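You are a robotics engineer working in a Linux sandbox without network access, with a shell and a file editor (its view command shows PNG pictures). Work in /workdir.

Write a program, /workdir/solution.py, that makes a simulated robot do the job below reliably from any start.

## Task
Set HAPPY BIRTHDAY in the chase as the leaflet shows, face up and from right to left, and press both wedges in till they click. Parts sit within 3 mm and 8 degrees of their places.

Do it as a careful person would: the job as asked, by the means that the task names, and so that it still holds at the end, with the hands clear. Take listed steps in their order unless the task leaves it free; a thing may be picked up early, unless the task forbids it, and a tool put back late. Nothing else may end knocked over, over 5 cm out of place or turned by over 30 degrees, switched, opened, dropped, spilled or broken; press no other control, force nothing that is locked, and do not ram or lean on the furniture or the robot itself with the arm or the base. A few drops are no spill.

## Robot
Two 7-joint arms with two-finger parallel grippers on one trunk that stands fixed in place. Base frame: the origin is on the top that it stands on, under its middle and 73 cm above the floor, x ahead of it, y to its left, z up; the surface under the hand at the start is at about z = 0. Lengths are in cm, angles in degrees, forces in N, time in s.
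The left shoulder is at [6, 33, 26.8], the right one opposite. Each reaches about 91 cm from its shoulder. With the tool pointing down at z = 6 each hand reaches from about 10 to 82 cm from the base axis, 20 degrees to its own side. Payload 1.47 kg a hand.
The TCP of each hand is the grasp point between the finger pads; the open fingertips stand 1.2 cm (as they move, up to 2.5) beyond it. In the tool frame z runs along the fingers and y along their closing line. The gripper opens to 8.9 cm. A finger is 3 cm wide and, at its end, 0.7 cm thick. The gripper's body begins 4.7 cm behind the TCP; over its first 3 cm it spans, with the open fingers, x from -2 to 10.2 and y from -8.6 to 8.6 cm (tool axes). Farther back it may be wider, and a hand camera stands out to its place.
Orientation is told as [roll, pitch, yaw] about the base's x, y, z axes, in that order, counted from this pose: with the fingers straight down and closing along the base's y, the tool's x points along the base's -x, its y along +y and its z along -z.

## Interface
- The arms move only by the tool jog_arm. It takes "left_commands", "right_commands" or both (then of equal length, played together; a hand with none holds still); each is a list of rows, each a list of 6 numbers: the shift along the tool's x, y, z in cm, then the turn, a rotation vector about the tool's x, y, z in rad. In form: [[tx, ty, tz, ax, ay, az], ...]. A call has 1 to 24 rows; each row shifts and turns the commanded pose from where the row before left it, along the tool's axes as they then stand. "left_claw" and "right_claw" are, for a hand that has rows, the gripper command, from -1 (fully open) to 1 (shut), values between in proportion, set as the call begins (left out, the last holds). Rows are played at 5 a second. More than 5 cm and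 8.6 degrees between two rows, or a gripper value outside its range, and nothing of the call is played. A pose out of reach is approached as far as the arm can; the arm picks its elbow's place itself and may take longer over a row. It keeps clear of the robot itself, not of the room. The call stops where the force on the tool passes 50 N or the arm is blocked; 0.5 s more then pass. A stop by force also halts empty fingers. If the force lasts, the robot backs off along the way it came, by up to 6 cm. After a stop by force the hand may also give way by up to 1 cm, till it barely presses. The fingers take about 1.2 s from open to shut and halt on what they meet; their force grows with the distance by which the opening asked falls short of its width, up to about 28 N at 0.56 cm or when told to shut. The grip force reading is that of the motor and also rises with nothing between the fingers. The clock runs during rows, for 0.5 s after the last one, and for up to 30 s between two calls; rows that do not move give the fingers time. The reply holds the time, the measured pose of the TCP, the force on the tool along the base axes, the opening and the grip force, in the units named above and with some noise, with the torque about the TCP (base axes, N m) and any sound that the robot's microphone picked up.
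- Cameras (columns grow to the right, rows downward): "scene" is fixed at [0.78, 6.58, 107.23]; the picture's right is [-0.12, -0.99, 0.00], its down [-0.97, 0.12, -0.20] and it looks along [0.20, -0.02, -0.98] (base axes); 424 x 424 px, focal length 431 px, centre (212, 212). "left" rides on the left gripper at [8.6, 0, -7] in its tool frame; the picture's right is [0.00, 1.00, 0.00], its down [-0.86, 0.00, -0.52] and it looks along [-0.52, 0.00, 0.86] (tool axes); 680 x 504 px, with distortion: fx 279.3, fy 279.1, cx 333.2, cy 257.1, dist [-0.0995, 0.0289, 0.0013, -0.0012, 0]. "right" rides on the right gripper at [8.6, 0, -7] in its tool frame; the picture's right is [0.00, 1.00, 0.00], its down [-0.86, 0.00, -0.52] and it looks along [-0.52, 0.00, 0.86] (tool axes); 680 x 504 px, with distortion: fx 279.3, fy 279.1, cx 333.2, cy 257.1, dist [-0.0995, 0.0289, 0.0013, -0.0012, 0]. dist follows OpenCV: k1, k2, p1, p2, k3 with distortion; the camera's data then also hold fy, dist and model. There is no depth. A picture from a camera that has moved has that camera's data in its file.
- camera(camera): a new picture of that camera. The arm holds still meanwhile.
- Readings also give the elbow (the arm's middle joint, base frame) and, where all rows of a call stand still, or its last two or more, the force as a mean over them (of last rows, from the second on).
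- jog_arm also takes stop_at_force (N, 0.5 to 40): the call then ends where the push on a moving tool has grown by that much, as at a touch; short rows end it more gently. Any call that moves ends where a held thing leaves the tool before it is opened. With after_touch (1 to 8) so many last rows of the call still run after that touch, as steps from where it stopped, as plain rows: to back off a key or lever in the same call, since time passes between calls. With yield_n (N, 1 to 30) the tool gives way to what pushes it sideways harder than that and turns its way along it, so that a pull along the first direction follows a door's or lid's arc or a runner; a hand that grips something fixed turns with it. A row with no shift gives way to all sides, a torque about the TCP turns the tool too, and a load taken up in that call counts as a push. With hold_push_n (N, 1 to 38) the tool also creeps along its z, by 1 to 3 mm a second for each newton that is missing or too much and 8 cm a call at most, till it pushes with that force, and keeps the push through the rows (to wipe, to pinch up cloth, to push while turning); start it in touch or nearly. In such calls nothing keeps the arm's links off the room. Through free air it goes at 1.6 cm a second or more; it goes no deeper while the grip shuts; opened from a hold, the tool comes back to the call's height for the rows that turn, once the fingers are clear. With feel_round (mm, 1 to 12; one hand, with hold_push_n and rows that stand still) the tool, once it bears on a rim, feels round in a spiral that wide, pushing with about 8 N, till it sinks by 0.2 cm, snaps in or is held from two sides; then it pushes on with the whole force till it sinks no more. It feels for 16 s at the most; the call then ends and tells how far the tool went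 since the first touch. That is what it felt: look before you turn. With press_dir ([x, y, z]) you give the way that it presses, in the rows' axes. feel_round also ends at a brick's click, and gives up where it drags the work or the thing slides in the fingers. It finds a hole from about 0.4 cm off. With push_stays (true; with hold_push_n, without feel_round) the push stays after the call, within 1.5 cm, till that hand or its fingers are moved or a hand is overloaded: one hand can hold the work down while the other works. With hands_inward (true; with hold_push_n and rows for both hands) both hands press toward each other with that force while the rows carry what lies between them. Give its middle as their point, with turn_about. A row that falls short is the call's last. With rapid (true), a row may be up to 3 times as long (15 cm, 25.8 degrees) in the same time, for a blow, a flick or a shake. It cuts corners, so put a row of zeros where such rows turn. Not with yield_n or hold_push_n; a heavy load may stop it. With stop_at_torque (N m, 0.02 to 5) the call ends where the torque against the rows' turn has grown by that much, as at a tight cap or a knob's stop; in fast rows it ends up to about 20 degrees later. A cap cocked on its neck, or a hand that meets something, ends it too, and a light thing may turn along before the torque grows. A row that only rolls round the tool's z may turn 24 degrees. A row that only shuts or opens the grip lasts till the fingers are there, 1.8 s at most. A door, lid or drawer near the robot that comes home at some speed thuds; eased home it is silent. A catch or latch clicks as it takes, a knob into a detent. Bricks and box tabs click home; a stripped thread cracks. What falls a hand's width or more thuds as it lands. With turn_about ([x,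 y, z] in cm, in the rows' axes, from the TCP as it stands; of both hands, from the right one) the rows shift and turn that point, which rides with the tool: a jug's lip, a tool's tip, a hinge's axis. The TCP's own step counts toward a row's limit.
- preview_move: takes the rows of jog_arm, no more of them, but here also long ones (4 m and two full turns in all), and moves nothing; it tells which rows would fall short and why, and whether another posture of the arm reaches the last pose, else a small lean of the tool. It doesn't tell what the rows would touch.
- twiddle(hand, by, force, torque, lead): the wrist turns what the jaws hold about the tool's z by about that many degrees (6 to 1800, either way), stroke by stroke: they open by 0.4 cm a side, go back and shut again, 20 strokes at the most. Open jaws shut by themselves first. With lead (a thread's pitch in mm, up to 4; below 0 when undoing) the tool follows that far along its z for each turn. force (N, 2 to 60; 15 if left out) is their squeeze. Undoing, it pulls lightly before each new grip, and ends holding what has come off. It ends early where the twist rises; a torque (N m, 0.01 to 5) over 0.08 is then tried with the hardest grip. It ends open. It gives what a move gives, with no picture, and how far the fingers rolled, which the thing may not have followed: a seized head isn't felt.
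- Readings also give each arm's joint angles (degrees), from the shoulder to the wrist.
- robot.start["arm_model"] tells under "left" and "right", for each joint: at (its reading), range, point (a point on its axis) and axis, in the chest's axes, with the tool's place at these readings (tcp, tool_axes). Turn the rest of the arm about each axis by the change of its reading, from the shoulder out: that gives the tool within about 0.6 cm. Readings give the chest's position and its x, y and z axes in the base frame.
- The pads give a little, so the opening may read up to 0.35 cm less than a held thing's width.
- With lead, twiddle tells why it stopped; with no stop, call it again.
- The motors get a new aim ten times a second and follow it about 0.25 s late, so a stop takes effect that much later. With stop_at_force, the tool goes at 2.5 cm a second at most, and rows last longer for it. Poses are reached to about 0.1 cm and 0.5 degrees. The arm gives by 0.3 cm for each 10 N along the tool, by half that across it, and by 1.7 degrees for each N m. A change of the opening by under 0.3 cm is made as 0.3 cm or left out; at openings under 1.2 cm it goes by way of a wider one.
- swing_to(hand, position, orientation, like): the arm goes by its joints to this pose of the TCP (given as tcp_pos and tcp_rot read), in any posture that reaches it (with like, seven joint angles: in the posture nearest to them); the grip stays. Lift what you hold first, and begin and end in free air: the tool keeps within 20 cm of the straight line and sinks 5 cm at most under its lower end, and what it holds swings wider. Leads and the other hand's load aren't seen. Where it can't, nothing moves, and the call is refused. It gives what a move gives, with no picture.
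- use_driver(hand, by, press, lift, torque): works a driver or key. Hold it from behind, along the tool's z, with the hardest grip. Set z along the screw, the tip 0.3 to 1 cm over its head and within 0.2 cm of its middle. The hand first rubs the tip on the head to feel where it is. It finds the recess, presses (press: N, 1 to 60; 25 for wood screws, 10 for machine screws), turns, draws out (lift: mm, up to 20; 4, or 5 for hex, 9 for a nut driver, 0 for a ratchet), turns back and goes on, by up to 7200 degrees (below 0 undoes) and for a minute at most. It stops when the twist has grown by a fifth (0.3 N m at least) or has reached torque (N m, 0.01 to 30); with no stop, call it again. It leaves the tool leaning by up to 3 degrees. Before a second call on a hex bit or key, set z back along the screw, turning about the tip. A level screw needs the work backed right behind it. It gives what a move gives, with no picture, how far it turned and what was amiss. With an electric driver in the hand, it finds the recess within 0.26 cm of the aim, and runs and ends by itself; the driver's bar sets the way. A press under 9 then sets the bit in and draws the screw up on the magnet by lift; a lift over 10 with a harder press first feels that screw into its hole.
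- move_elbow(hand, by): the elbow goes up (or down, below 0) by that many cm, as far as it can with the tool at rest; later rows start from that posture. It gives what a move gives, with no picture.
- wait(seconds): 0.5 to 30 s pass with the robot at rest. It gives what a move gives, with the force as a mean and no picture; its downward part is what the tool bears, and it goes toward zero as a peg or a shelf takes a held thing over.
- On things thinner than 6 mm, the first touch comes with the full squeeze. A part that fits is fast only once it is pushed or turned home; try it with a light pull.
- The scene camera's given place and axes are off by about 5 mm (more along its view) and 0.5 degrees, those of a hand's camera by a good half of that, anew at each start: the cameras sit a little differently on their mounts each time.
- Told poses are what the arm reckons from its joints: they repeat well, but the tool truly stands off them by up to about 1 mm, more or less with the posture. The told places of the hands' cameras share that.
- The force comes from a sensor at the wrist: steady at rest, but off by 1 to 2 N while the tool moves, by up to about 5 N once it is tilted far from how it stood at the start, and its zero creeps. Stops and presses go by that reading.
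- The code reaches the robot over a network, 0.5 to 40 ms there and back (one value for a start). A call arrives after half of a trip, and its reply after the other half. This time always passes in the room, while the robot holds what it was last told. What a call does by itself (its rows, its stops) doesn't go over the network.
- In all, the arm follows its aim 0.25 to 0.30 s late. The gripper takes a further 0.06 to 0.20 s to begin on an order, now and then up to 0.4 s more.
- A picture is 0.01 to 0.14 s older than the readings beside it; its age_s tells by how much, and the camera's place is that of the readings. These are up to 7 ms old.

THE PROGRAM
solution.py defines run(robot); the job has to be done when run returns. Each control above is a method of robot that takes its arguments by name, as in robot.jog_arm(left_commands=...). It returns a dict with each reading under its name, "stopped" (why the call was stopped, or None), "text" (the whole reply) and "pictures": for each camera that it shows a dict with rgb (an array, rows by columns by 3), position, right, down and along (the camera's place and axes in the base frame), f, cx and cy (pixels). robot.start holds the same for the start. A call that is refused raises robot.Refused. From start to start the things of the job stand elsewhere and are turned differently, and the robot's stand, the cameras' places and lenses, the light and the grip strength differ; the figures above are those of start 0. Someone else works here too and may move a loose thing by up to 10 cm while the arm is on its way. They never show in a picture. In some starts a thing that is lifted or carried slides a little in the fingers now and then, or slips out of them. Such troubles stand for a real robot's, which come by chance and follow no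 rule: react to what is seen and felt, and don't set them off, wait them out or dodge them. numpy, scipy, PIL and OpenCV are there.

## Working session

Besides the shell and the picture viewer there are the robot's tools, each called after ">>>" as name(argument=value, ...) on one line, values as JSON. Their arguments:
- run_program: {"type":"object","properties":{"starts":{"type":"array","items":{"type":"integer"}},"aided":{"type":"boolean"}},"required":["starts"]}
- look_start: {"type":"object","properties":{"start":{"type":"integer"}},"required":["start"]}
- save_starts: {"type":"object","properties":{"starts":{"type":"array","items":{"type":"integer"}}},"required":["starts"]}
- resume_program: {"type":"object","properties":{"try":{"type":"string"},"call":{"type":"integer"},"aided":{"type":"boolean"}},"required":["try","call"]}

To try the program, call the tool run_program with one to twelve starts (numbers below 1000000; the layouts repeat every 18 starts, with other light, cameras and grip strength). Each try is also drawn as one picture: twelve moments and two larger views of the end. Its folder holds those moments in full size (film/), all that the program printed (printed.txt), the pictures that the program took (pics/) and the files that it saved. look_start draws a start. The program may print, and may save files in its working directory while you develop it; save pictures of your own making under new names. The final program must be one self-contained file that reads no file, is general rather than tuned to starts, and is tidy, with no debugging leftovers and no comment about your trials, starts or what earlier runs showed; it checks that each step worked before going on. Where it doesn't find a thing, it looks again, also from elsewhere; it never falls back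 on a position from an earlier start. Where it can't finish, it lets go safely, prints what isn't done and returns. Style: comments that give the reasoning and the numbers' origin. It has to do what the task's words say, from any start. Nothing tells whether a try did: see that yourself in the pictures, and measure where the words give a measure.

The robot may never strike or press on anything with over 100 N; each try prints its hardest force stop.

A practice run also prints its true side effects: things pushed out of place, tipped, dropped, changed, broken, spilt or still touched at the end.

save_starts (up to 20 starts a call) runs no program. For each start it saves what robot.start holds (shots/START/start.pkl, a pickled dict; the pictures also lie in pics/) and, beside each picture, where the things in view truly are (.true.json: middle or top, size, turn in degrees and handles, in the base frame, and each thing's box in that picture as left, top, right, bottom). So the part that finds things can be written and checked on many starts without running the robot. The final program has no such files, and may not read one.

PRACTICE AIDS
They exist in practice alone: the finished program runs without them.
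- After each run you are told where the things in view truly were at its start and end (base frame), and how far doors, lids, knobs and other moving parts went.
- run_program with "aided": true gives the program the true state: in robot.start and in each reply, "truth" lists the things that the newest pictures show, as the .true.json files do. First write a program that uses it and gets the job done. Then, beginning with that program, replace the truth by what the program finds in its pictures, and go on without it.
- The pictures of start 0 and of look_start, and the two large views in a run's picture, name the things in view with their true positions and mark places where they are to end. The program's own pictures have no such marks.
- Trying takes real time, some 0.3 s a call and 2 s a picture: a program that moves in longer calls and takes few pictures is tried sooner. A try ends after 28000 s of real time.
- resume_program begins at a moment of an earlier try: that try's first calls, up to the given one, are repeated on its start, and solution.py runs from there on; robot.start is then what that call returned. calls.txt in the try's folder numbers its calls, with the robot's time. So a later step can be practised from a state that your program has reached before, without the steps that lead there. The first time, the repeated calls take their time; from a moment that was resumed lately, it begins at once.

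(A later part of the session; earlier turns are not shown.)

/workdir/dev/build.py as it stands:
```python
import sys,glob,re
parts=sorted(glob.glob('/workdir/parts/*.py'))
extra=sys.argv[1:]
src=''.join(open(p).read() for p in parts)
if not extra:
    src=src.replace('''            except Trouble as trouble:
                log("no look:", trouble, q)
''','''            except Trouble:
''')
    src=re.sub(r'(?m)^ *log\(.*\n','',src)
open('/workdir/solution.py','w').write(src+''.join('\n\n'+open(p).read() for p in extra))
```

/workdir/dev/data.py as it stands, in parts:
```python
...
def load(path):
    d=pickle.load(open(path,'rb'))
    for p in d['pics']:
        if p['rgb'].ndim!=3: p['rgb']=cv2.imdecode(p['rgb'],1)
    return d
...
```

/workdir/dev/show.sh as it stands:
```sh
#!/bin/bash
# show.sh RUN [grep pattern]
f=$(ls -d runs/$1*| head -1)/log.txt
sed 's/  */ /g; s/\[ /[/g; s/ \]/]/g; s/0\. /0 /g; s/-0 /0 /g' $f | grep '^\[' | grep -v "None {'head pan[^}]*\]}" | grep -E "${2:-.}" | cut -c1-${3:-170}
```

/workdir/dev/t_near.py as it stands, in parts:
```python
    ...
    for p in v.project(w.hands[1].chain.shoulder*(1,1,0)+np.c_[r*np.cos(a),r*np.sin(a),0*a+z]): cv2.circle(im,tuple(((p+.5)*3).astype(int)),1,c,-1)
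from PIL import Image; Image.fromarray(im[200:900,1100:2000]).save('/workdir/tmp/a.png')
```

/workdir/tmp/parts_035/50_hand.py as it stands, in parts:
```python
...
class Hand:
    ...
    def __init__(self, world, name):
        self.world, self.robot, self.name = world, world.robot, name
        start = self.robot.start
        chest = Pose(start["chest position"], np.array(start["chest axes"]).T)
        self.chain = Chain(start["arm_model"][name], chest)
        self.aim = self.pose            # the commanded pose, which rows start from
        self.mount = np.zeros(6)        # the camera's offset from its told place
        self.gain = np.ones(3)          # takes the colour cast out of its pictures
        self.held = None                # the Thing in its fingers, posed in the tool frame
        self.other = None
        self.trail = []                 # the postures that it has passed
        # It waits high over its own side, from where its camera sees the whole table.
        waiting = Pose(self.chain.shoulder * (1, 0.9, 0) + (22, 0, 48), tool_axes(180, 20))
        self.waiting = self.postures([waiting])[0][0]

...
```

>>> run_program(starts=[37,38,41,43,44,45])

```text
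start 37: the program ran to its end; ended at 830 s after 552 calls; force stops 0; side effects: none; picture: runs/035_start37/film.png
truly, at the start (base frame, cm): type chase middle [29.3, -10.2, 1.9], turned -81.0 degrees; spacing bar middle [41.0, -12.0, 1.6], turned -90.0 degrees; star block middle [45.6, -18.5, 2.1], turned -109.0 degrees; letter h block middle [32.7, 24.0, 2.1], turned 153.0 degrees; letter a block middle [15.5, -5.5, 1.2], turned -85.0 degrees; letter p block middle [42.4, 22.3, 2.1], turned 6.0 degrees; letter p block middle [47.9, -35.0, 2.1], turned 105.0 degrees; letter y block middle [14.2, 14.2, 1.2], turned -144.0 degrees; star block middle [10.4, 6.5, 1.2], turned 18.0 degrees; letter b block middle [48.3, 11.8, 2.1], turned -42.0 degrees; letter i block middle [37.0, -24.2, 2.1], turned -162.0 degrees; letter r block middle [29.3, -28.0, 2.1], turned 114.0 degrees; letter t block middle [14.8, -17.7, 1.2], turned -26.0 degrees; letter h block middle [45.3, -44.8, 2.1], turned 74.0 degrees; letter d block middle [40.7, -42.0, 2.1], turned -86.0 degrees; letter a block middle [32.0, -42.9, 2.1], turned -108.0 degrees
truly, at the end (base frame, cm): type chase middle [29.3, -10.2, 1.9], turned -81.0 degrees; spacing bar middle [29.3, -10.3, 2.7], turned 99.0 degrees; star block middle [32.6, -16.9, 3.2], turned 99.0 degrees; letter h block middle [27.2, -10.7, 3.2], turned 99.0 degrees; letter a block middle [26.5, -6.7, 3.2], turned -81.0 degrees; letter p block middle [31.3, -8.6, 3.2], turned -81.0 degrees; letter p block middle [31.6, -10.6, 3.2], turned -81.0 degrees; letter y block middle [26.3, -4.8, 3.2], turned -81.0 degrees; star block middle [30.6, -4.4, 3.2], turned -81.0 degrees; letter b block middle [28.4, -17.9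, 3.2], turned -81.0 degrees; letter i block middle [28.1, -16.3, 3.2], turned 99.0 degrees; letter r block middle [27.9, -14.6, 3.2], turned -81.0 degrees; letter t block middle [27.5, -12.7, 3.2], turned -81.0 degrees; letter h block middle [32.2, -14.6, 3.2], turned -81.0 degrees; letter d block middle [26.8, -8.7, 3.2], turned -81.0 degrees; letter a block middle [31.9, -12.6, 3.2], turned -81.0 degrees
HAPPY BIRTHDAY is set and both wedges have clicked.

start 38: the program ran to its end; ended at 1272 s after 763 calls; force stops 0; side effects: none; picture: runs/035_start38/film.png
truly, at the start (base frame, cm): type chase middle [29.5, -12.0, 1.9], turned -90.0 degrees; spacing bar middle [44.3, -10.2, 1.6], turned -63.0 degrees; star block middle [46.9, -25.4, 2.1], turned -22.0 degrees; letter h block middle [39.7, 11.4, 2.1], turned 158.0 degrees; letter a block middle [28.4, 3.4, 2.1], turned 155.0 degrees; letter p block middle [35.9, 26.6, 1.0], turned 3.0 degrees; letter p block middle [47.5, -40.8, 2.1], turned 24.0 degrees; letter y block middle [24.0, 25.8, 1.8], turned -29.0 degrees; star block middle [15.7, 20.8, 1.2], turned 56.0 degrees; letter b block middle [46.3, 24.1, 2.1], turned -31.0 degrees; letter i block middle [40.3, -32.9, 2.1], turned 104.0 degrees; letter r block middle [15.4, -25.7, 1.2], turned -30.0 degrees; letter t block middle [21.1, -36.1, 2.1], turned -127.0 degrees; letter h block middle [40.4, -47.0, 2.1], turned -165.0 degrees; letter d block middle [30.1, -43.5, 2.1], turned 62.0 degrees; letter a block middle [32.9, -37.4, 2.1], turned -82.0 degrees
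truly, at the end (base frame, cm): type chase middle [29.5, -12.0, 1.9], turned -90.0 degrees; spacing bar middle [29.5, -12.1, 2.7], turned 90.0 degrees; star block middle [31.7, -19.1, 3.2], turned 90.0 degrees; letter h block middle [31.7, -16.8, 3.2], turned -90.0 degrees; letter a block middle [31.7, -14.8, 3.2], turned -90.0 degrees; letter p block middle [31.7, -10.8, 3.2], turned -90.0 degrees; letter p block middle [31.7, -12.8, 3.2], turned -90.0 degrees; letter y block middle [27.3, -6.1, 3.2], turned -90.0 degrees; star block middle [31.7, -6.4, 3.2], turned 90.0 degrees; letter b block middle [27.4, -19.4, 3.2], turned -90.0 degrees; letter i block middle [27.4, -17.8, 3.2], turned -90.0 degrees; letter r block middle [27.4, -16.1, 3.2], turned -90.0 degrees; letter t block middle [27.4, -14.1, 3.2], turned -90.0 degrees; letter h block middle [27.4, -12.1, 3.2], turned -90.0 degrees; letter d block middle [27.3, -10.1, 3.2], turned -90.0 degrees; letter a block middle [27.3, -8.1, 3.2], turned -90.0 degrees
HAPPY BIRTHDAY is set and both wedges have clicked.

start 41: the program ran to its end; ended at 1010 s after 646 calls; force stops 0; side effects: none; picture: runs/035_start41/film.png
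truly, at the start (base frame, cm): type chase middle [29.7, -14.5, 1.9], turned -90.0 degrees; spacing bar middle [44.5, -12.8, 1.6], turned 102.0 degrees; star block middle [42.5, -33.9, 2.1], turned 115.0 degrees; letter h block middle [31.9, 23.6, 2.1], turned 155.0 degrees; letter a block middle [21.2, -1.2, 2.1], turned -136.0 degrees; letter p block middle [47.4, 19.2, 2.1], turned 116.0 degrees; letter p block middle [40.8, -47.6, 2.1], turned -44.0 degrees; letter y block middle [27.3, 24.5, 2.1], turned -123.0 degrees; star block middle [13.0, 20.8, 1.2], turned -36.0 degrees; letter b block middle [37.5, 17.8, 2.1], turned 2.0 degrees; letter i block middle [38.5, -5.1, 2.1], turned 168.0 degrees; letter r block middle [12.8, -18.9, 1.2], turned 89.0 degrees; letter t block middle [17.6, -35.5, 1.0], turned 121.0 degrees; letter h block middle [34.6, -42.9, 2.1], turned -35.0 degrees; letter d block middle [31.0, -35.0, 2.1], turned -151.0 degrees; letter a block middle [44.1, -39.8, 2.1], turned 173.0 degrees
truly, at the end (base frame, cm): type chase middle [29.7, -14.5, 1.9], turned -90.0 degrees; spacing bar middle [29.8, -14.6, 2.7], turned -90.0 degrees; star block middle [31.9, -21.6, 3.2], turned 90.0 degrees; letter h block middle [27.5, -14.6, 3.2], turned 90.0 degrees; letter a block middle [27.5, -10.6, 3.2], turned -90.0 degrees; letter p block middle [31.9, -15.3, 3.2], turned -90.0 degrees; letter p block middle [31.9, -13.3, 3.2], turned -90.0 degrees; letter y block middle [27.5, -8.6, 3.2], turned -90.0 degrees; star block middle [31.9, -9.0, 3.2], turned 90.0 degrees; letter b block middle [27.5, -21.9, 3.2], turned -90.0 degrees; letter i block middle [27.5, -20.3, 3.2], turned 90.0 degrees; letter r block middle [27.5, -18.6, 3.2], turned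 -90.0 degrees; letter t block middle [27.5, -16.6, 3.2], turned -90.0 degrees; letter h block middle [31.9, -19.3, 3.2], turned -90.0 degrees; letter d block middle [27.5, -12.6, 3.2], turned -90.0 degrees; letter a block middle [31.9, -17.3, 3.2], turned -90.0 degrees
HAPPY BIRTHDAY is set and both wedges have clicked.

start 43: the program ran to its end; ended at 1081 s after 672 calls; force stops 0; side effects: none; picture: runs/035_start43/film.png
truly, at the start (base frame, cm): type chase middle [29.5, -12.0, 1.9], turned -90.0 degrees; spacing bar middle [37.3, -20.3, 1.6], turned 88.0 degrees; star block middle [46.1, -18.7, 2.1], turned 100.0 degrees; letter h block middle [41.3, 13.3, 2.1], turned -67.0 degrees; letter a block middle [16.1, -7.2, 1.2], turned 107.0 degrees; letter p block middle [48.6, 11.5, 2.1], turned -95.0 degrees; letter p block middle [36.0, -42.5, 2.1], turned -73.0 degrees; letter y block middle [17.4, 19.5, 1.2], turned 20.0 degrees; star block middle [21.3, 9.6, 2.1], turned 127.0 degrees; letter b block middle [34.3, 16.3, 2.1], turned -148.0 degrees; letter i block middle [46.7, -7.5, 2.1], turned -80.0 degrees; letter r block middle [18.1, -27.5, 1.0], turned -4.0 degrees; letter t block middle [18.2, -18.7, 1.0], turned 40.0 degrees; letter h block middle [47.6, -46.3, 2.1], turned 68.0 degrees; letter d block middle [44.4, -39.4, 2.1], turned -15.0 degrees; letter a block middle [31.1, -36.4, 2.1], turned -89.0 degrees
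truly, at the end (base frame, cm): type chase middle [29.5, -12.0, 1.9], turned -90.0 degrees; spacing bar middle [29.6, -12.1, 2.7], turned -90.0 degrees; star block middle [31.7, -6.4, 3.2], turned 90.0 degrees; letter h block middle [31.7, -16.8, 3.2], turned -90.0 degrees; letter a block middle [27.3, -8.1, 3.2], turned -90.0 degrees; letter p block middle [31.7, -10.8, 3.2], turned -90.0 degrees; letter p block middle [31.7, -12.8, 3.2], turned -90.0 degrees; letter y block middle [27.3, -6.1, 3.2], turned -90.0 degrees; star block middle [31.7, -19.1, 3.2], turned 90.0 degrees; letter b block middle [27.3, -19.4, 3.2], turned -90.0 degrees; letter i block middle [27.3, -17.8, 3.2], turned 90.0 degrees; letter r block middle [27.3, -16.1, 3.2], turned -90.0 degrees; letter t block middle [27.3, -14.1, 3.2], turned -90.0 degrees; letter h block middle [27.3, -12.1, 3.2], turned 90.0 degrees; letter d block middle [27.3, -10.1, 3.2], turned -90.0 degrees; letter a block middle [31.7, -14.8, 3.2], turned -90.0 degrees
HAPPY BIRTHDAY is set and both wedges have clicked.

start 44: the program ran to its end; ended at 1130 s after 702 calls; force stops 0; side effects: none; picture: runs/035_start44/film.png
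truly, at the start (base frame, cm): type chase middle [29.5, -12.0, 1.9], turned -90.0 degrees; spacing bar middle [49.2, -1.9, 1.6], turned 88.0 degrees; star block middle [44.7, -25.9, 2.1], turned 15.0 degrees; letter h block middle [46.4, 13.6, 2.1], turned -94.0 degrees; letter a block middle [17.5, -9.3, 1.2], turned 136.0 degrees; letter p block middle [45.0, 20.1, 2.1], turned -102.0 degrees; letter p block middle [34.2, -38.1, 2.1], turned -172.0 degrees; letter y block middle [18.3, 3.9, 1.0], turned 159.0 degrees; star block middle [19.2, 26.3, 1.2], turned -112.0 degrees; letter b block middle [31.8, 23.1, 2.1], turned -58.0 degrees; letter i block middle [43.3, 4.1, 2.1], turned -132.0 degrees; letter r block middle [16.1, -26.7, 1.2], turned -64.0 degrees; letter t block middle [26.7, -35.2, 2.1], turned 109.0 degrees; letter h block middle [42.6, -47.1, 2.1], turned 22.0 degrees; letter d block middle [41.1, -42.1, 2.1], turned 7.0 degrees; letter a block middle [46.1, -42.1, 2.1], turned -148.0 degrees
truly, at the end (base frame, cm): type chase middle [29.5, -12.0, 1.9], turned -90.0 degrees; spacing bar middle [29.6, -12.1, 2.7], turned -90.0 degrees; star block middle [31.7, -19.1, 3.2], turned -90.0 degrees; letter h block middle [31.7, -16.8, 3.2], turned -90.0 degrees; letter a block middle [27.3, -8.1, 3.2], turned -90.0 degrees; letter p block middle [31.7, -10.8, 3.2], turned -90.0 degrees; letter p block middle [31.7, -12.8, 3.2], turned -90.0 degrees; letter y block middle [27.3, -6.1, 3.2], turned -90.0 degrees; star block middle [31.7, -6.5, 3.2], turned 90.0 degrees; letter b block middle [27.4, -19.4, 3.2], turned -90.0 degrees; letter i block middle [27.4, -17.8, 3.2], turned -90.0 degrees; letter r block middle [27.3, -16.1, 3.2], turned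 -90.0 degrees; letter t block middle [27.3, -14.1, 3.2], turned -90.0 degrees; letter h block middle [27.3, -12.1, 3.2], turned -90.0 degrees; letter d block middle [27.3, -10.1, 3.2], turned -90.0 degrees; letter a block middle [31.7, -14.8, 3.2], turned -90.0 degrees
Trying again: the wedge has turned in the fingers
HAPPY BIRTHDAY is set and both wedges have clicked.

start 45: the program ran to its end; ended at 872 s after 581 calls; force stops 0; side effects: none; picture: runs/035_start45/film.png
truly, at the start (base frame, cm): type chase middle [29.5, -12.0, 1.9], turned -90.0 degrees; spacing bar middle [46.7, 0.5, 1.6], turned -94.0 degrees; star block middle [36.1, -31.0, 2.1], turned 99.0 degrees; letter h block middle [47.9, 14.9, 2.1], turned -44.0 degrees; letter a block middle [19.2, -1.5, 1.6], turned -126.0 degrees; letter p block middle [41.6, 19.5, 2.1], turned -15.0 degrees; letter p block middle [48.8, -34.9, 2.1], turned 98.0 degrees; letter y block middle [13.7, 14.8, 1.2], turned 78.0 degrees; star block middle [8.8, 15.8, 1.2], turned 92.0 degrees; letter b block middle [31.8, 21.7, 2.1], turned 114.0 degrees; letter i block middle [45.6, -27.5, 2.1], turned -94.0 degrees; letter r block middle [27.7, -26.4, 2.1], turned -105.0 degrees; letter t block middle [28.6, -35.5, 2.1], turned -30.0 degrees; letter h block middle [32.9, -36.6, 2.1], turned -39.0 degrees; letter d block middle [41.2, -34.6, 2.1], turned -158.0 degrees; letter a block middle [44.4, -46.9, 2.1], turned -39.0 degrees
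truly, at the end (base frame, cm): type chase middle [29.5, -12.0, 1.9], turned -90.0 degrees; spacing bar middle [29.5, -12.0, 2.7], turned 90.0 degrees; star block middle [31.7, -19.1, 3.2], turned 90.0 degrees; letter h block middle [31.7, -16.8, 3.2], turned 90.0 degrees; letter a block middle [27.4, -8.1, 3.2], turned -90.0 degrees; letter p block middle [31.7, -10.8, 3.2], turned -90.0 degrees; letter p block middle [31.7, -12.8, 3.2], turned -90.0 degrees; letter y block middle [27.4, -6.1, 3.2], turned -90.0 degrees; star block middle [31.7, -6.5, 3.2], turned 90.0 degrees; letter b block middle [27.3, -19.4, 3.2], turned -90.0 degrees; letter i block middle [27.3, -17.8, 3.2], turned -90.0 degrees; letter r block middle [27.3, -16.1, 3.2], turned -90.0 degrees; letter t block middle [27.3, -14.1, 3.2], turned -90.0 degrees; letter h block middle [27.4, -12.1, 3.2], turned 90.0 degrees; letter d block middle [27.4, -10.1, 3.2], turned -90.0 degrees; letter a block middle [31.7, -14.8, 3.2], turned -90.0 degrees
HAPPY BIRTHDAY is set and both wedges have clicked.
```

```bash
cd /workdir; ls runs | tail -8; for s in 37 38 41 43 44 45; do echo == $s; dev/show.sh 035_start$s 'TROUBLE|DROPPED|!|make room|looking for|no look|press|end$' 200; done
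```

```text
033_start7
034_start5
035_start37
035_start38
035_start41
035_start43
035_start44
035_start45
== 37
[492 p82 735s] press 10 [0.03 -0.04 0.08] [-0.7 0.8 9.5] None
[493 p82 737s] press 18 [0.03 -0.15 0.03] [-0.6 1. 17.6] None
[494 p82 737s] ! jog_arm None {'heard': 'snap'}
[494 p82 739s] press 26 [-0.01 0.02 -0.06] [-1.3 2.6 26.8] snap
[543 p91 818s] press 10 [0.03 0.01 0.11] [-0.5 -1.2 10.3] None
[544 p91 820s] press 18 [0.05 0 0.11] [-0.6 -1.2 17.2] None
[545 p91 821s] press 26 [0.04 0.01 0.09] [-0.4 -1.5 26.3] None
[546 p91 821s] ! jog_arm None {'heard': 'snap'}
[546 p91 823s] press 32 [0.01 -0.02 -0.01] [-0.8 -1.9 34.2] snap
[552 p94 830s] end
== 38
[176 p42 303s] looking for P ['wedge', 'wedge', 'H', 'D', 'A', 'R', 'Y', 'B', 'I', 'T', 'star', 'Y', 'block'] []
[194 p44 357s] looking for P ['wedge', 'wedge', 'H', 'D', 'A', 'R', 'Y', 'B', 'I', 'T', 'star', 'Y', 'block'] []
[205 p49 372s] looking for P ['wedge', 'wedge', 'H', 'D', 'A', 'R', 'Y', 'B', 'I', 'T', 'star', 'Y'] []
[235 p63 420s] looking for P ['wedge', 'wedge', 'H', 'D', 'A', 'R', 'Y', 'B', 'I', 'T', 'star', 'Y', 'block'] []
[252 p65 461s] looking for P ['wedge', 'wedge', 'H', 'D', 'A', 'R', 'Y', 'B', 'I', 'T', 'star', 'Y', 'block'] []
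[703 p135 1179s] press 10 [0.06 0.06 0.04] [-2.1 -1.3 10.5] None
[704 p135 1181s] press 18 [0.09 0.06 0.04] [-2.3 -1.6 17.6] None
[705 p135 1181s] ! jog_arm None {'heard': 'snap'}
[705 p135 1183s] press 26 [0.05 0.04 -0.05] [-0.8 0.5 23.4] snap
[755 p141 1261s] press 10 [-0.02 -0.01 0.11] [-1.1 1.5 8.6] None
[756 p141 1263s] press 18 [0 -0.08 0.09] [-2.1 2.6 17.7] None
[757 p141 1263s] ! jog_arm None {'heard': 'snap'}
[757 p141 1265s] press 26 [-0.01 0 0.01] [-1.4 3.2 25.7] snap
[763 p144 1272s] end
== 41
[70 p24 122s] ! jog_arm stopped in row 1 (right hand): it sank and bears again, or is held from two sides; the commanded pose is now the measured one {}
[317 p59 485s] looking for R ['wedge', 'wedge', 'D', 'H', 'A', 'Y', 'T'] []
[551 p101 865s] ! refused swing_to [38. -1. 9.] [66. 20 0 125. -59. 62. 139.]
[589 p105 918s] press 10 [0.05 0.05 0.1] [-2.3 -1.6 11.] None
[590 p105 920s] press 18 [0.02 0.06 0.08] [-1.2 -1.4 17.5] None
[591 p105 920s] ! jog_arm None {'heard': 'snap'}
[591 p105 922s] press 26 [0.01 0.02 -0.02] [-1. -1.4 24.6] snap
[638 p114 1000s] press 10 [0.02 -0.12 0.09] [-0.8 1.9 9.] None
[639 p114 1002s] press 18 [0.02 -0.16 0.07] [-1.4 2.5 17.4] None
[640 p114 1002s] ! jog_arm None {'heard': 'snap'}
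[640 p114 1004s] press 26 [0.02 -0.06 -0.04] [-1. 2.3 24.8] snap
[646 p117 1010s] end
== 43
[84 p31 142s] ! jog_arm stopped in row 1 (right hand): it sank and bears again, or is held from two sides; the commanded pose is now the measured one {}
[294 p60 433s] looking for R ['wedge', 'wedge', 'H', 'D', 'A', 'Y', 'block', 'block'] [array([12.85, -7.03, 1.1])]
[296 p61 440s] looking for R ['wedge', 'wedge', 'H', 'D', 'A', 'Y', 'block', 'block'] []
[316 p63 499s] looking for R ['wedge', 'wedge', 'H', 'D', 'A', 'Y', 'block', 'block'] []
[327 p68 514s] looking for R ['wedge', 'wedge', 'H', 'D', 'A', 'Y', 'block', 'T'] []
[345 p70 556s] looking for R ['wedge', 'wedge', 'H', 'D', 'A', 'Y', 'T', 'block'] []
[357 p75 577s] looking for R ['wedge', 'wedge', 'H', 'D', 'A', 'Y', 'T', 'block'] []
[372 p77 616s] looking for R ['wedge', 'wedge', 'H', 'D', 'A', 'Y', 'T', 'block'] []
[604 p113 971s] press 10 [0.05 -0.04 0.12] [-1.7 1.4 9.3] None
[605 p113 971s] ! jog_arm None {'heard': 'snap'}
[605 p113 973s] press 18 [0.04 0.04 0.] [-2.1 2.8 18.] snap
[665 p124 1074s] press 10 [0.01 0.1 0.09] [-1.6 -2.1 9.5] None
[666 p124 1074s] ! jog_arm None {'heard': 'snap'}
[666 p124 1076s] press 18 [-0.02 0.11 -0.01] [-2. -2.4 16.9] snap
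[672 p127 1081s] end
== 44
[245 p55 389s] looking for star ['wedge', 'wedge', 'T', 'B', 'D', 'H', 'A', 'I', 'R', 'Y'] []
[617 p114 995s] press 10 [0.05 0.08 0.14] [-1.5 -1.2 10.3] None
[618 p114 997s] press 18 [0.06 0.1 0.12] [-0.6 -1.6 17.2] None
[619 p114 997s] ! jog_arm None {'heard': 'snap'}
[619 p114 999s] press 26 [0 0.05 0.03] [-1.6 -2.1 26.5] snap
[634 p116 1020s] TROUBLE the wedge has turned in the fingers
[694 p123 1119s] press 10 [0.04 0.05 0.16] [-0.1 -1.8 8.9] None
[695 p123 1121s] press 18 [0.09 0.08 0.14] [-0.4 -0.8 16.1] None
[696 p123 1121s] ! jog_arm None {'heard': 'snap'}
[696 p123 1123s] press 26 [0.04 0.04 0.04] [0 -0.9 24.5] snap
[702 p126 1130s] end
== 45
[524 p87 781s] press 10 [0.06 -0.09 0.1] [-1.2 1.9 11.] None
[525 p87 783s] press 18 [0.04 -0.12 0.07] [-0.2 2.6 18.6] None
[526 p87 783s] ! jog_arm None {'heard': 'snap'}
[526 p87 785s] press 26 [0.04 -0.01 -0.03] [-1.3 2.5 26.5] snap
[574 p96 864s] press 10 [0.02 0.07 0.11] [-2.1 -1.5 10.5] None
[575 p96 864s] ! jog_arm None {'heard': 'snap'}
[575 p96 866s] press 18 [0.01 0 0.01] [-4.1 -2.6 19.] snap
[581 p99 872s] end
```

View /workdir/runs/035_start44/film.png

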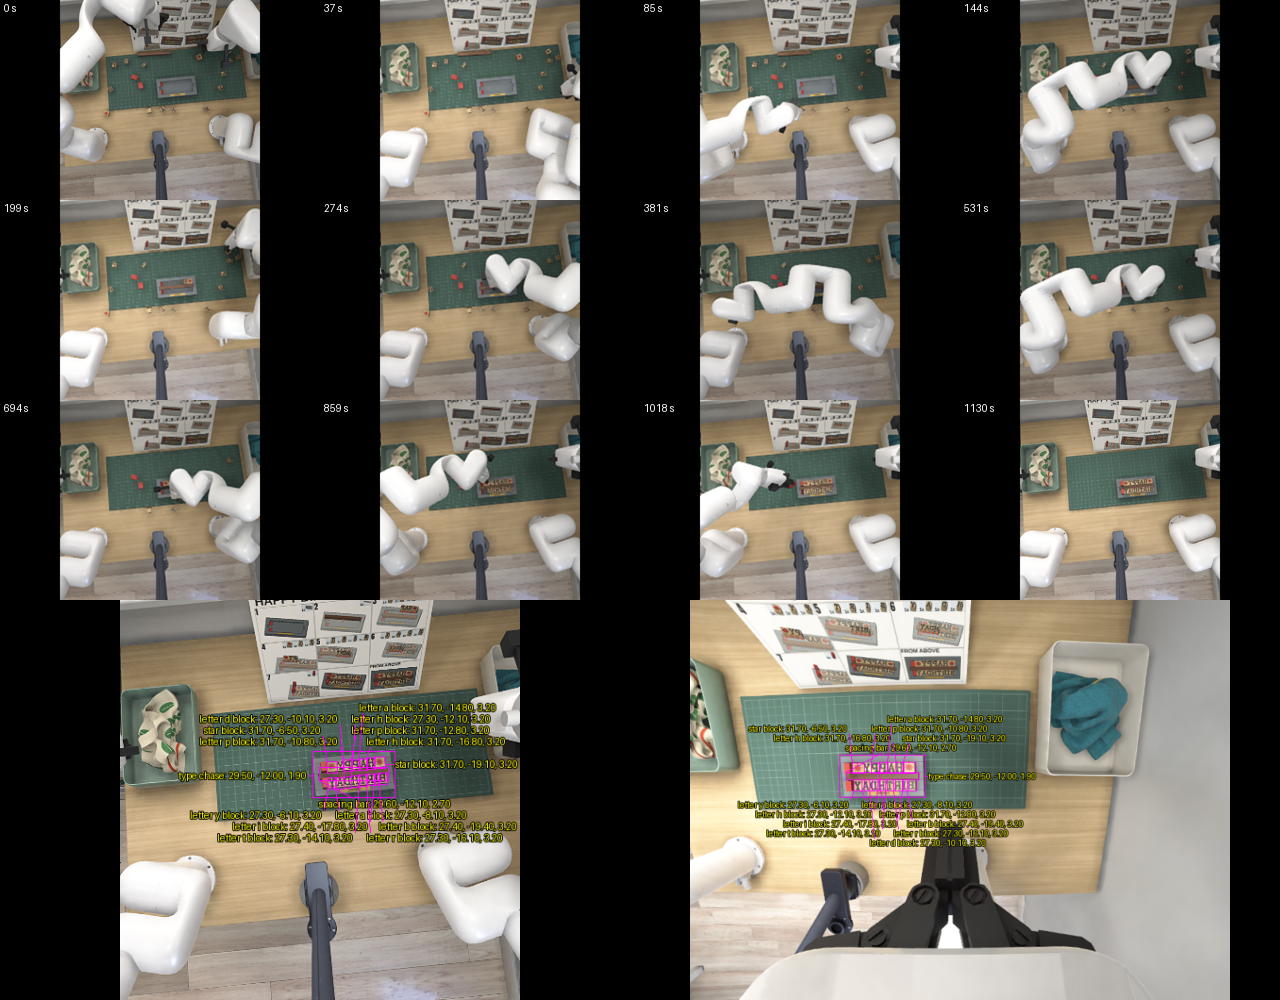

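```bash
cd /workdir; ls runs/035_start44/ runs/035_start44/pics | head -20; cat > dev/ends.py <<'E'
"""ends.py RUN... : the last close picture of the chase in each run, enlarged, from the run's own pics/ folder."""
import sys,glob,json,cv2,numpy as np,re
tiles=[]
for r in sys.argv[1:]:
    best=None
    for f in sorted(glob.glob(f'/workdir/runs/{r}/pics/*.png'))[-6:]:
        j=json.load(open(f[:-4]+'.json'))
        if j['position'][2]<40: best=f,j
    f,j=best; im=cv2.imread(f)
    hsv=cv2.cvtColor(im,cv2.COLOR_BGR2HSV)
    red=((hsv[...,0]<8)|(hsv[...,0]>172))&(hsv[...,1]>110)&(hsv[...,2]>70)
    m=cv2.GaussianBlur(red.astype(np.float32),(0,0),45); y,x=np.unravel_index(m.argmax(),m.shape)
    big=np.pad(im,((200,200),(200,200),(0,0)))
    t=cv2.resize(big[y+200-150:y+200+150,x+200-170:x+200+170],None,fx=1.5,fy=1.5,interpolation=cv2.INTER_CUBIC)
    cv2.putText(t,r,(5,20),0,.6,(255,255,255),2); tiles.append(t)
while len(tiles)%3: tiles.append(0*tiles[0])
cv2.imwrite('/workdir/tmp/a.png',np.vstack([np.hstack(tiles[i:i+3]) for i in range(0,len(tiles),3)]))
E
python3 dev/ends.py 035_start37 035_start38 035_start41 035_start43 035_start44 035_start45; dev/show.sh 035_start44 . 200 | sed -n '/^\[62[0-9]/,/^\[66/p' | head -20;  dev/show.sh 035_start44 . 200 | grep -A6 -B4 "looking for star"; dev/show.sh 035_start41 . 200 | grep -A4 -B2 "looking for R"
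```

```text
runs/035_start44/:
calls.txt
film
film.png
log.txt
pics
pics.pkl
printed.txt
solution.py

runs/035_start44/pics:
000_left.json
000_left.png
000_right.json
000_right.png
000_scene.json
000_scene.png
004_left.json
004_left.png
005_right.json
[624 p115 1007s] pick wedge left True 0.77 [0 0.01 -0.07 -0.27 0 -0.] [36.95 9.89 1.6] True 3.2
[628 p115 1011s] gripped False 2.52 2.5
[634 p116 1020s] held 0.53 0.8 [-0.33 0.02 0.13 0 16.36 -0.]
[634 p116 1020s] chase 0.77 [0.08 -0.14 -0.02 -0.01 0.01 -0.61]
[634 p116 1020s] TROUBLE the wedge has turned in the fingers
[639 p117 1029s] held 0.7 0.7 [0 0.01 -0.01 -0.01 0.19 -0.]
[640 p117 1033s] put [-0.11 -0.03 -0.01 0 0.25 0.17]
[645 p118 1047s] pick wedge left True 0.77 [0 -0.05 0.16 -0.36 0 -0.] [39.85 3.26 1.6] False 2.3
[649 p118 1052s] gripped False 3.4 3.4
[654 p119 1060s] held 0.65 0.65 [0.02 0.02 0.05 0.02 0 -0.15]
[655 p119 1064s] put [0.03 0.03 0.03 -0.08 0 -0.05]
[661 p120 1071s] pick wedge left True 0.77 [0 0.07 -0.14 0.04 0 -0.] [39.6 3.22 1.6] True 2.1
[231 p53 361s] examined [19.04 26.29 1.08] 4 [('star', 0.84), ('star', 0.84), ('star', 0.84), ('wedge', 0.0), ('wide block', 0.59)]
[235 p54 374s] pick star right True 0.86 [-0.02 -0.01 0 0 0 0.21] [19.09 26.29 1.07] True 0.7
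[239 p54 379s] gripped False 2.63 2.6
[245 p55 389s] pick star right False 0.86 [0 0 0 0 0 0.] [19.09 26.29 1.07] True 2.9
[245 p55 389s] looking for star ['wedge', 'wedge', 'T', 'B', 'D', 'H', 'A', 'I', 'R', 'Y'] []
[266 p64 430s] pick star left True 0.84 [-0.21 -0.07 0 0 0 0.16] [17.84 33.87 1.07] False 1.8
[270 p64 435s] gripped False 2.59 2.6
[280 p65 446s] held 0.63 0.63 [0 0 0 0 0.85 -0.]
[281 p65 450s] put [-0.04 -0.04 -0.05 -0.17 0.05 -0.19]
[286 p66 456s] pick star left True 0.84 [0.26 0.06 0 0 0 -0.64] [42.74 -5.43 1.97] True 0.0
[290 p66 461s] gripped False 2.59 2.6
[304 p55 466s] gripped False 0.0 2.6
[317 p59 485s] examined [12.69 -18.98 1.08] 4 [('A', 0.08), ('I', 0.0), ('R', 0.01), ('wedge', 0.0), ('narrow block', 0.01)]
[317 p59 485s] looking for R ['wedge', 'wedge', 'D', 'H', 'A', 'Y', 'T'] []
[349 p72 536s] examined [58.8 -37.3 1.1] 3 [('A', 0.39), ('I', 0.26), ('wedge', 0.0), ('narrow block', 0.31)]
[355 p73 547s] pick R left True 0.83 [0.01 -0.06 0 0 0 -0.02] [14.77 -10.53 1.08] True 1.0
[359 p73 552s] gripped False 2.59 2.6
[363 p74 558s] held 0.57 0.57 [-0.02 -0.01 -0.02 0.01 -0.15 -0.01]
```

View /workdir/tmp/a.png

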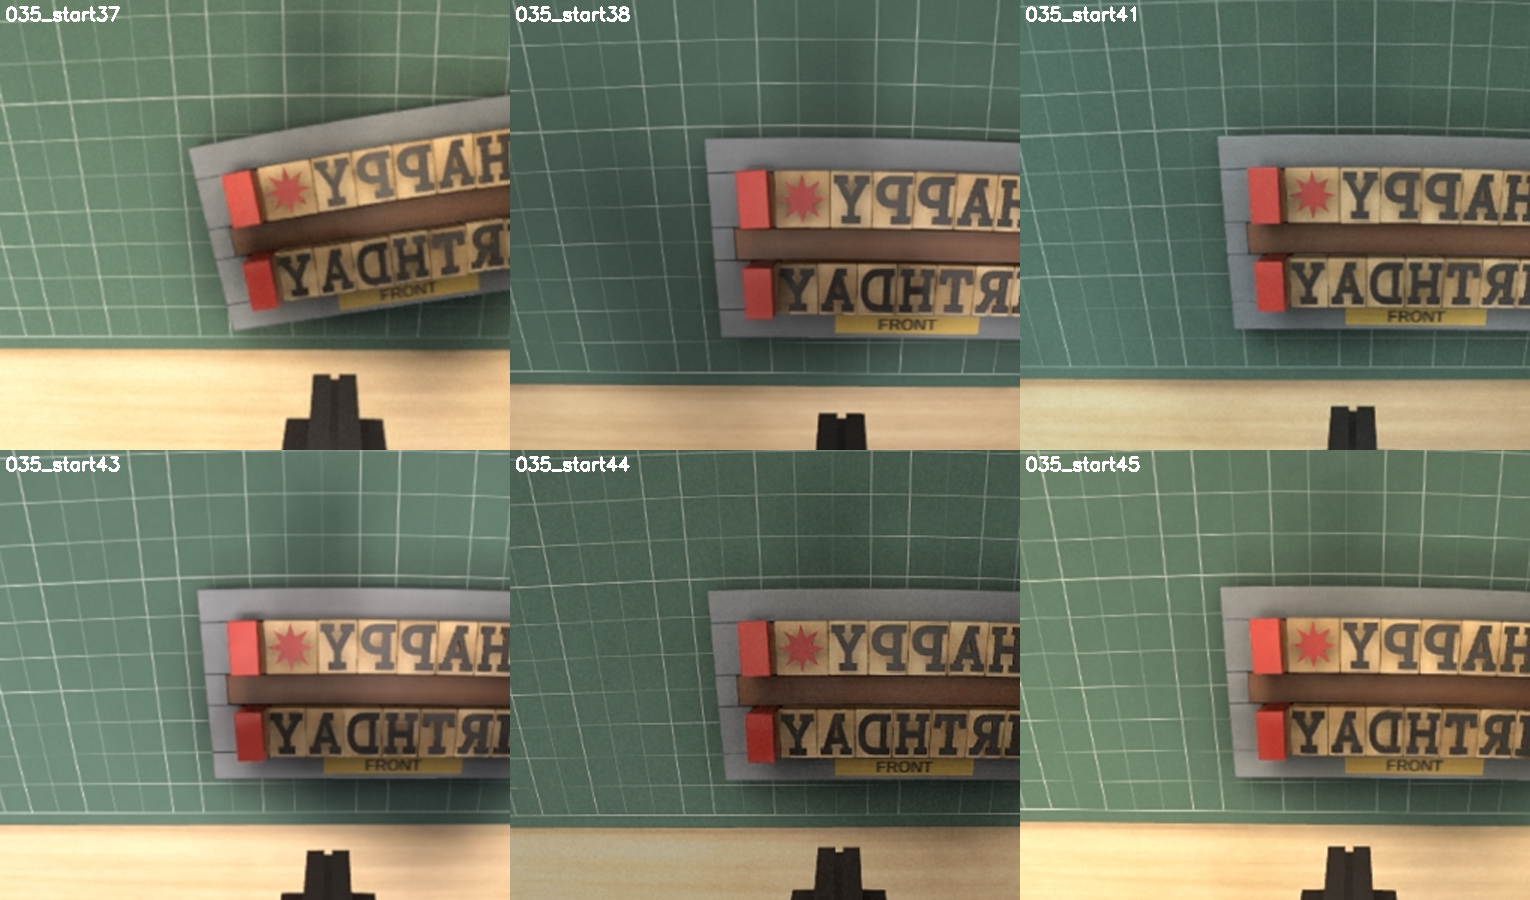

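```bash
cd /workdir; python3 dev/build.py; cmp solution.py tmp/final_candidate_1.py && echo same
```

```text
same
```

>>> run_program(starts=[46,47,48,49,50,51])

```text
start 46: the program ran to its end; ended at 1150 s after 738 calls; force stops 0; side effects: none; picture: runs/036_start46/film.png
truly, at the start (base frame, cm): type chase middle [29.5, -12.0, 1.9], turned -90.0 degrees; spacing bar middle [31.0, -26.8, 1.6], turned -8.0 degrees; star block middle [48.3, -27.1, 2.1], turned 35.0 degrees; letter h block middle [30.3, 22.6, 2.1], turned 7.0 degrees; letter a block middle [21.4, -0.2, 2.1], turned 126.0 degrees; letter p block middle [47.4, 21.8, 2.1], turned 134.0 degrees; letter p block middle [45.4, -47.1, 2.1], turned -5.0 degrees; letter y block middle [10.7, 5.6, 1.2], turned -15.0 degrees; star block middle [22.3, 26.9, 1.2], turned -96.0 degrees; letter b block middle [38.2, 13.2, 2.1], turned 69.0 degrees; letter i block middle [47.7, -8.7, 2.1], turned 104.0 degrees; letter r block middle [13.7, -22.8, 1.2], turned -30.0 degrees; letter t block middle [21.4, -37.5, 2.1], turned -54.0 degrees; letter h block middle [48.3, -37.2, 2.1], turned 134.0 degrees; letter d block middle [43.2, -38.6, 2.1], turned 89.0 degrees; letter a block middle [37.6, -44.5, 2.1], turned 132.0 degrees
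truly, at the end (base frame, cm): type chase middle [29.5, -12.0, 1.9], turned -90.0 degrees; spacing bar middle [29.6, -12.1, 2.7], turned 90.0 degrees; star block middle [31.7, -19.1, 3.2], turned 90.0 degrees; letter h block middle [27.4, -12.1, 3.2], turned -90.0 degrees; letter a block middle [31.7, -14.8, 3.2], turned -90.0 degrees; letter p block middle [31.7, -12.8, 3.2], turned -90.0 degrees; letter p block middle [31.7, -10.8, 3.2], turned -90.0 degrees; letter y block middle [27.4, -6.1, 3.2], turned -90.0 degrees; star block middle [31.7, -6.4, 3.2], turned -90.0 degrees; letter b block middle [27.4, -19.4, 3.2], turned -90.0 degrees; letter i block middle [27.4, -17.8, 3.2], turned -90.0 degrees; letter r block middle [27.4, -16.1, 3.2], turned -90.0 degrees; letter t block middle [27.4, -14.1, 3.2], turned -90.0 degrees; letter h block middle [31.7, -16.8, 3.2], turned -90.0 degrees; letter d block middle [27.4, -10.1, 3.2], turned -90.0 degrees; letter a block middle [27.4, -8.1, 3.2], turned -90.0 degrees
Trying again: the B slipped out of the fingers
Trying again: the wedge slipped out of the fingers
HAPPY BIRTHDAY is set and both wedges have clicked.

start 47: the program ran to its end; ended at 916 s after 596 calls; force stops 0; side effects: none; picture: runs/036_start47/film.png
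truly, at the start (base frame, cm): type chase middle [32.0, -0.6, 1.9], turned 85.0 degrees; spacing bar middle [41.0, -2.0, 1.6], turned -90.0 degrees; star block middle [39.8, -14.7, 2.1], turned -140.0 degrees; letter h block middle [38.2, 33.9, 2.1], turned 164.0 degrees; letter a block middle [10.1, 3.1, 1.2], turned -129.0 degrees; letter p block middle [46.0, 22.0, 2.1], turned -13.0 degrees; letter p block middle [46.8, -28.4, 2.1], turned 98.0 degrees; letter y block middle [26.5, 23.7, 2.1], turned 148.0 degrees; star block middle [21.8, 32.7, 2.1], turned 12.0 degrees; letter b block middle [47.2, 26.3, 2.1], turned 176.0 degrees; letter i block middle [47.5, 3.5, 2.1], turned 38.0 degrees; letter r block middle [12.6, -13.3, 1.2], turned -82.0 degrees; letter t block middle [21.6, -27.3, 2.1], turned 65.0 degrees; letter h block middle [32.3, -35.3, 2.1], turned -68.0 degrees; letter d block middle [46.2, -35.7, 2.1], turned 121.0 degrees; letter a block middle [40.1, -31.2, 2.1], turned 10.0 degrees
truly, at the end (base frame, cm): type chase middle [32.0, -0.6, 1.9], turned 85.0 degrees; spacing bar middle [32.0, -0.5, 2.7], turned -95.0 degrees; star block middle [29.3, -5.9, 3.2], turned -95.0 degrees; letter h block middle [34.2, -0.6, 3.2], turned -95.0 degrees; letter a block middle [33.8, -4.6, 3.2], turned 85.0 degrees; letter p block middle [29.7, -1.6, 3.2], turned 85.0 degrees; letter p block middle [29.9, 0.4, 3.2], turned 85.0 degrees; letter y block middle [29.5, -3.6, 3.2], turned 85.0 degrees; star block middle [30.5, 6.7, 3.2], turned 85.0 degrees; letter b block middle [34.9, 6.6, 3.2], turned 85.0 degrees; letter i block middle [34.7, 5.0, 3.2], turned -95.0 degrees; letter r block middle [34.5, 3.3, 3.2], turned 85.0 degrees; letter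 t block middle [34.3, 1.3, 3.2], turned 85.0 degrees; letter h block middle [30.3, 4.4, 3.2], turned 85.0 degrees; letter d block middle [34.0, -2.6, 3.2], turned 85.0 degrees; letter a block middle [30.1, 2.4, 3.2], turned 85.0 degrees
HAPPY BIRTHDAY is set and both wedges have clicked.

start 48: the program ran to its end; ended at 840 s after 553 calls; force stops 0; side effects: none; picture: runs/036_start48/film.png
truly, at the start (base frame, cm): type chase middle [29.5, -12.0, 1.9], turned -90.0 degrees; spacing bar middle [47.8, -19.8, 1.6], turned -87.0 degrees; star block middle [39.2, -30.6, 2.1], turned -95.0 degrees; letter h block middle [32.0, 21.0, 2.1], turned 28.0 degrees; letter p block middle [41.8, 22.9, 2.1], turned 135.0 degrees; letter p block middle [44.0, -38.7, 2.1], turned 74.0 degrees; letter y block middle [17.7, 23.6, 1.2], turned 1.0 degrees; star block middle [19.1, 12.4, 1.2], turned -92.0 degrees; letter b block middle [47.4, 16.6, 2.1], turned 178.0 degrees; letter i block middle [38.4, -24.3, 2.1], turned -173.0 degrees; letter r block middle [28.2, -40.8, 2.1], turned -59.0 degrees; letter t block middle [15.8, -19.8, 1.2], turned 0.0 degrees; letter h block middle [31.0, -47.4, 2.1], turned -84.0 degrees; letter d block middle [39.0, -44.5, 2.1], turned -49.0 degrees; letter a block middle [47.1, -44.8, 2.1], turned -126.0 degrees; letter y block middle [20.7, 3.1, 2.1], turned -143.0 degrees
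truly, at the end (base frame, cm): type chase middle [29.5, -12.0, 1.9], turned -90.0 degrees; spacing bar middle [29.6, -12.1, 2.7], turned 90.0 degrees; star block middle [31.7, -19.1, 3.2], turned -90.0 degrees; letter h block middle [31.7, -16.8, 3.2], turned -90.0 degrees; letter a block middle [27.3, -8.1, 3.2], turned -90.0 degrees; letter p block middle [31.7, -10.8, 3.2], turned -90.0 degrees; letter p block middle [31.7, -12.8, 3.2], turned -90.0 degrees; letter y block middle [27.4, -6.1, 3.2], turned -90.0 degrees; star block middle [31.7, -6.4, 3.2], turned 90.0 degrees; letter b block middle [27.4, -19.4, 3.2], turned -90.0 degrees; letter i block middle [27.4, -17.8, 3.2], turned 90.0 degrees; letter r block middle [27.4, -16.1, 3.2], turned -90.0 degrees; letter t block middle [27.4, -14.1, 3.2], turned -90.0 degrees; letter h block middle [27.4, -12.1, 3.2], turned -90.0 degrees; letter d block middle [27.4, -10.1, 3.2], turned -90.0 degrees; letter a block middle [31.7, -14.8, 3.2], turned -90.0 degrees
HAPPY BIRTHDAY is set and both wedges have clicked.

start 49: the program ran to its end; ended at 1041 s after 661 calls; force stops 0; side effects: none; picture: runs/036_start49/film.png
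truly, at the start (base frame, cm): type chase middle [29.5, -22.0, 1.9], turned -90.0 degrees; spacing bar middle [43.8, -22.5, 1.6], turned 60.0 degrees; star block middle [42.2, -40.5, 2.1], turned 13.0 degrees; letter h block middle [44.0, 12.3, 2.1], turned 51.0 degrees; letter a block middle [17.7, -21.6, 1.3], turned -114.0 degrees; letter p block middle [36.8, 11.7, 2.1], turned 0.0 degrees; letter p block middle [44.7, -47.1, 2.1], turned 172.0 degrees; letter y block middle [20.2, 16.5, 1.2], turned -115.0 degrees; star block middle [11.2, 15.3, 1.2], turned 5.0 degrees; letter b block middle [47.1, 3.3, 2.1], turned 73.0 degrees; letter i block middle [36.4, -36.3, 2.1], turned -27.0 degrees; letter t block middle [26.0, -48.5, 2.1], turned -96.0 degrees; letter h block middle [38.7, -51.0, 2.1], turned -18.0 degrees; letter d block middle [45.3, -57.6, 2.1], turned -140.0 degrees; letter a block middle [37.5, -45.2, 2.1], turned -142.0 degrees; letter y block middle [7.6, -15.3, 1.2], turned -157.0 degrees
truly, at the end (base frame, cm): type chase middle [29.5, -22.0, 1.9], turned -90.0 degrees; spacing bar middle [29.6, -22.1, 2.7], turned -90.0 degrees; star block middle [31.7, -29.1, 3.2], turned -90.0 degrees; letter h block middle [31.7, -26.8, 3.2], turned -90.0 degrees; letter a block middle [27.3, -18.1, 3.2], turned -90.0 degrees; letter p block middle [31.7, -20.8, 3.2], turned -90.0 degrees; letter p block middle [31.7, -22.8, 3.2], turned -90.0 degrees; letter y block middle [31.7, -18.8, 3.2], turned -90.0 degrees; star block middle [31.7, -16.4, 3.2], turned 90.0 degrees; letter b block middle [27.4, -29.4, 3.2], turned -90.0 degrees; letter i block middle [27.4, -27.8, 3.2], turned -90.0 degrees; letter r block middle [27.4, -26.1, 3.2],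 turned -90.0 degrees; letter t block middle [27.4, -24.1, 3.2], turned -90.0 degrees; letter h block middle [27.3, -22.1, 3.2], turned 90.0 degrees; letter d block middle [27.3, -20.1, 3.2], turned -90.0 degrees; letter a block middle [31.7, -24.8, 3.2], turned -90.0 degrees
HAPPY BIRTHDAY is set and both wedges have clicked.

start 50: the program ran to its end; ended at 1065 s after 673 calls; force stops 0; side effects: none; picture: runs/036_start50/film.png
truly, at the start (base frame, cm): type chase middle [29.5, -12.0, 1.9], turned -90.0 degrees; spacing bar middle [46.2, 7.2, 1.6], turned -96.0 degrees; star block middle [46.7, -17.5, 2.1], turned 27.0 degrees; letter h block middle [39.7, 15.5, 2.1], turned 120.0 degrees; letter a block middle [15.6, -13.5, 1.2], turned -83.0 degrees; letter p block middle [34.3, 24.4, 2.1], turned -71.0 degrees; letter p block middle [46.4, -35.1, 2.1], turned -170.0 degrees; letter y block middle [13.1, 17.6, 1.2], turned -115.0 degrees; star block middle [19.3, 24.5, 1.7], turned -135.0 degrees; letter b block middle [30.2, 13.1, 2.1], turned -135.0 degrees; letter i block middle [42.9, -22.5, 2.1], turned 149.0 degrees; letter r block middle [18.9, -33.0, 1.5], turned -107.0 degrees; letter t block middle [29.6, -29.1, 2.1], turned 104.0 degrees; letter h block middle [48.5, -39.5, 2.1], turned -153.0 degrees; letter d block middle [41.4, -44.5, 2.1], turned 74.0 degrees; letter a block middle [41.5, -39.9, 2.1], turned -166.0 degrees
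truly, at the end (base frame, cm): type chase middle [29.5, -12.0, 1.9], turned -90.0 degrees; spacing bar middle [29.6, -12.0, 2.7], turned 90.0 degrees; star block middle [31.7, -19.1, 3.2], turned -90.0 degrees; letter h block middle [31.7, -16.8, 3.2], turned 90.0 degrees; letter a block middle [31.7, -14.8, 3.2], turned -90.0 degrees; letter p block middle [31.7, -10.8, 3.2], turned -90.0 degrees; letter p block middle [31.7, -12.8, 3.2], turned -90.0 degrees; letter y block middle [31.7, -8.8, 3.2], turned -90.0 degrees; star block middle [31.7, -6.5, 3.2], turned -90.0 degrees; letter b block middle [27.4, -19.4, 3.2], turned -90.0 degrees; letter i block middle [27.4, -17.8, 3.2], turned -90.0 degrees; letter r block middle [27.4, -16.1, 3.2], turned -90.0 degrees; letter t block middle [27.3, -14.1, 3.2], turned -90.0 degrees; letter h block middle [27.3, -12.1, 3.2], turned 90.0 degrees; letter d block middle [27.3, -10.1, 3.2], turned -90.0 degrees; letter a block middle [27.3, -8.1, 3.2], turned -90.0 degrees
HAPPY BIRTHDAY is set and both wedges have clicked.

start 51: the program ran to its end; ended at 873 s after 571 calls; force stops 0; side effects: none; picture: runs/036_start51/film.png
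truly, at the start (base frame, cm): type chase middle [29.5, 3.0, 1.9], turned -90.0 degrees; spacing bar middle [41.6, -1.5, 1.6], turned -62.0 degrees; star block middle [40.9, -18.8, 2.1], turned -89.0 degrees; letter h block middle [38.3, 26.6, 2.1], turned 167.0 degrees; letter a block middle [20.8, 9.9, 2.1], turned -68.0 degrees; letter p block middle [45.8, 28.4, 2.1], turned -82.0 degrees; letter p block middle [29.6, -30.1, 2.1], turned -65.0 degrees; letter y block middle [22.5, 38.4, 2.1], turned 67.0 degrees; star block middle [21.4, 32.3, 2.1], turned -169.0 degrees; letter b block middle [42.6, 34.0, 2.1], turned 4.0 degrees; letter i block middle [49.6, 9.5, 2.1], turned -169.0 degrees; letter r block middle [20.7, -18.0, 2.1], turned -150.0 degrees; letter t block middle [14.9, -12.1, 1.2], turned 107.0 degrees; letter h block middle [33.6, -22.1, 2.1], turned -86.0 degrees; letter d block middle [37.4, -28.7, 2.1], turned -132.0 degrees; letter a block middle [44.0, -31.4, 2.1], turned -108.0 degrees
truly, at the end (base frame, cm): type chase middle [29.5, 3.0, 1.9], turned -90.0 degrees; spacing bar middle [29.5, 2.9, 2.7], turned 90.0 degrees; star block middle [31.7, -4.1, 3.2], turned 90.0 degrees; letter h block middle [27.4, 2.9, 3.2], turned 90.0 degrees; letter a block middle [27.3, 6.9, 3.2], turned -90.0 degrees; letter p block middle [31.7, 2.2, 3.2], turned -90.0 degrees; letter p block middle [31.7, 4.2, 3.2], turned -90.0 degrees; letter y block middle [27.3, 8.9, 3.2], turned -90.0 degrees; star block middle [31.7, 8.5, 3.2], turned 90.0 degrees; letter b block middle [27.4, -4.4, 3.2], turned -90.0 degrees; letter i block middle [27.4, -2.8, 3.2], turned -90.0 degrees; letter r block middle [27.4, -1.1, 3.2], turned -90.0 degrees;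 letter t block middle [27.4, 0.9, 3.2], turned -90.0 degrees; letter h block middle [31.7, -1.8, 3.2], turned -90.0 degrees; letter d block middle [27.4, 4.9, 3.2], turned -90.0 degrees; letter a block middle [31.7, 0.2, 3.2], turned -90.0 degrees
HAPPY BIRTHDAY is set and both wedges have clicked.
```

```bash
cd /workdir; cmp solution.py tmp/final_candidate_1.py && echo same; python3 dev/ends.py 036_start46 036_start47 036_start48 036_start49 036_start50 036_start51; for s in 46 47 48 49 50 51; do echo == $s; grep -ciE "snap" runs/036_start$s/calls.txt; done; tail -5 runs/036_start46/calls.txt | cut -c1-200
```

```text
same
== 46
0
== 47
0
== 48
0
== 49
0
== 50
0
== 51
0
734 1145.9 s swing_to
735 1145.9 s camera
736 1149.5 s swing_to
737 1149.5 s camera
738 1149.6 s camera
```

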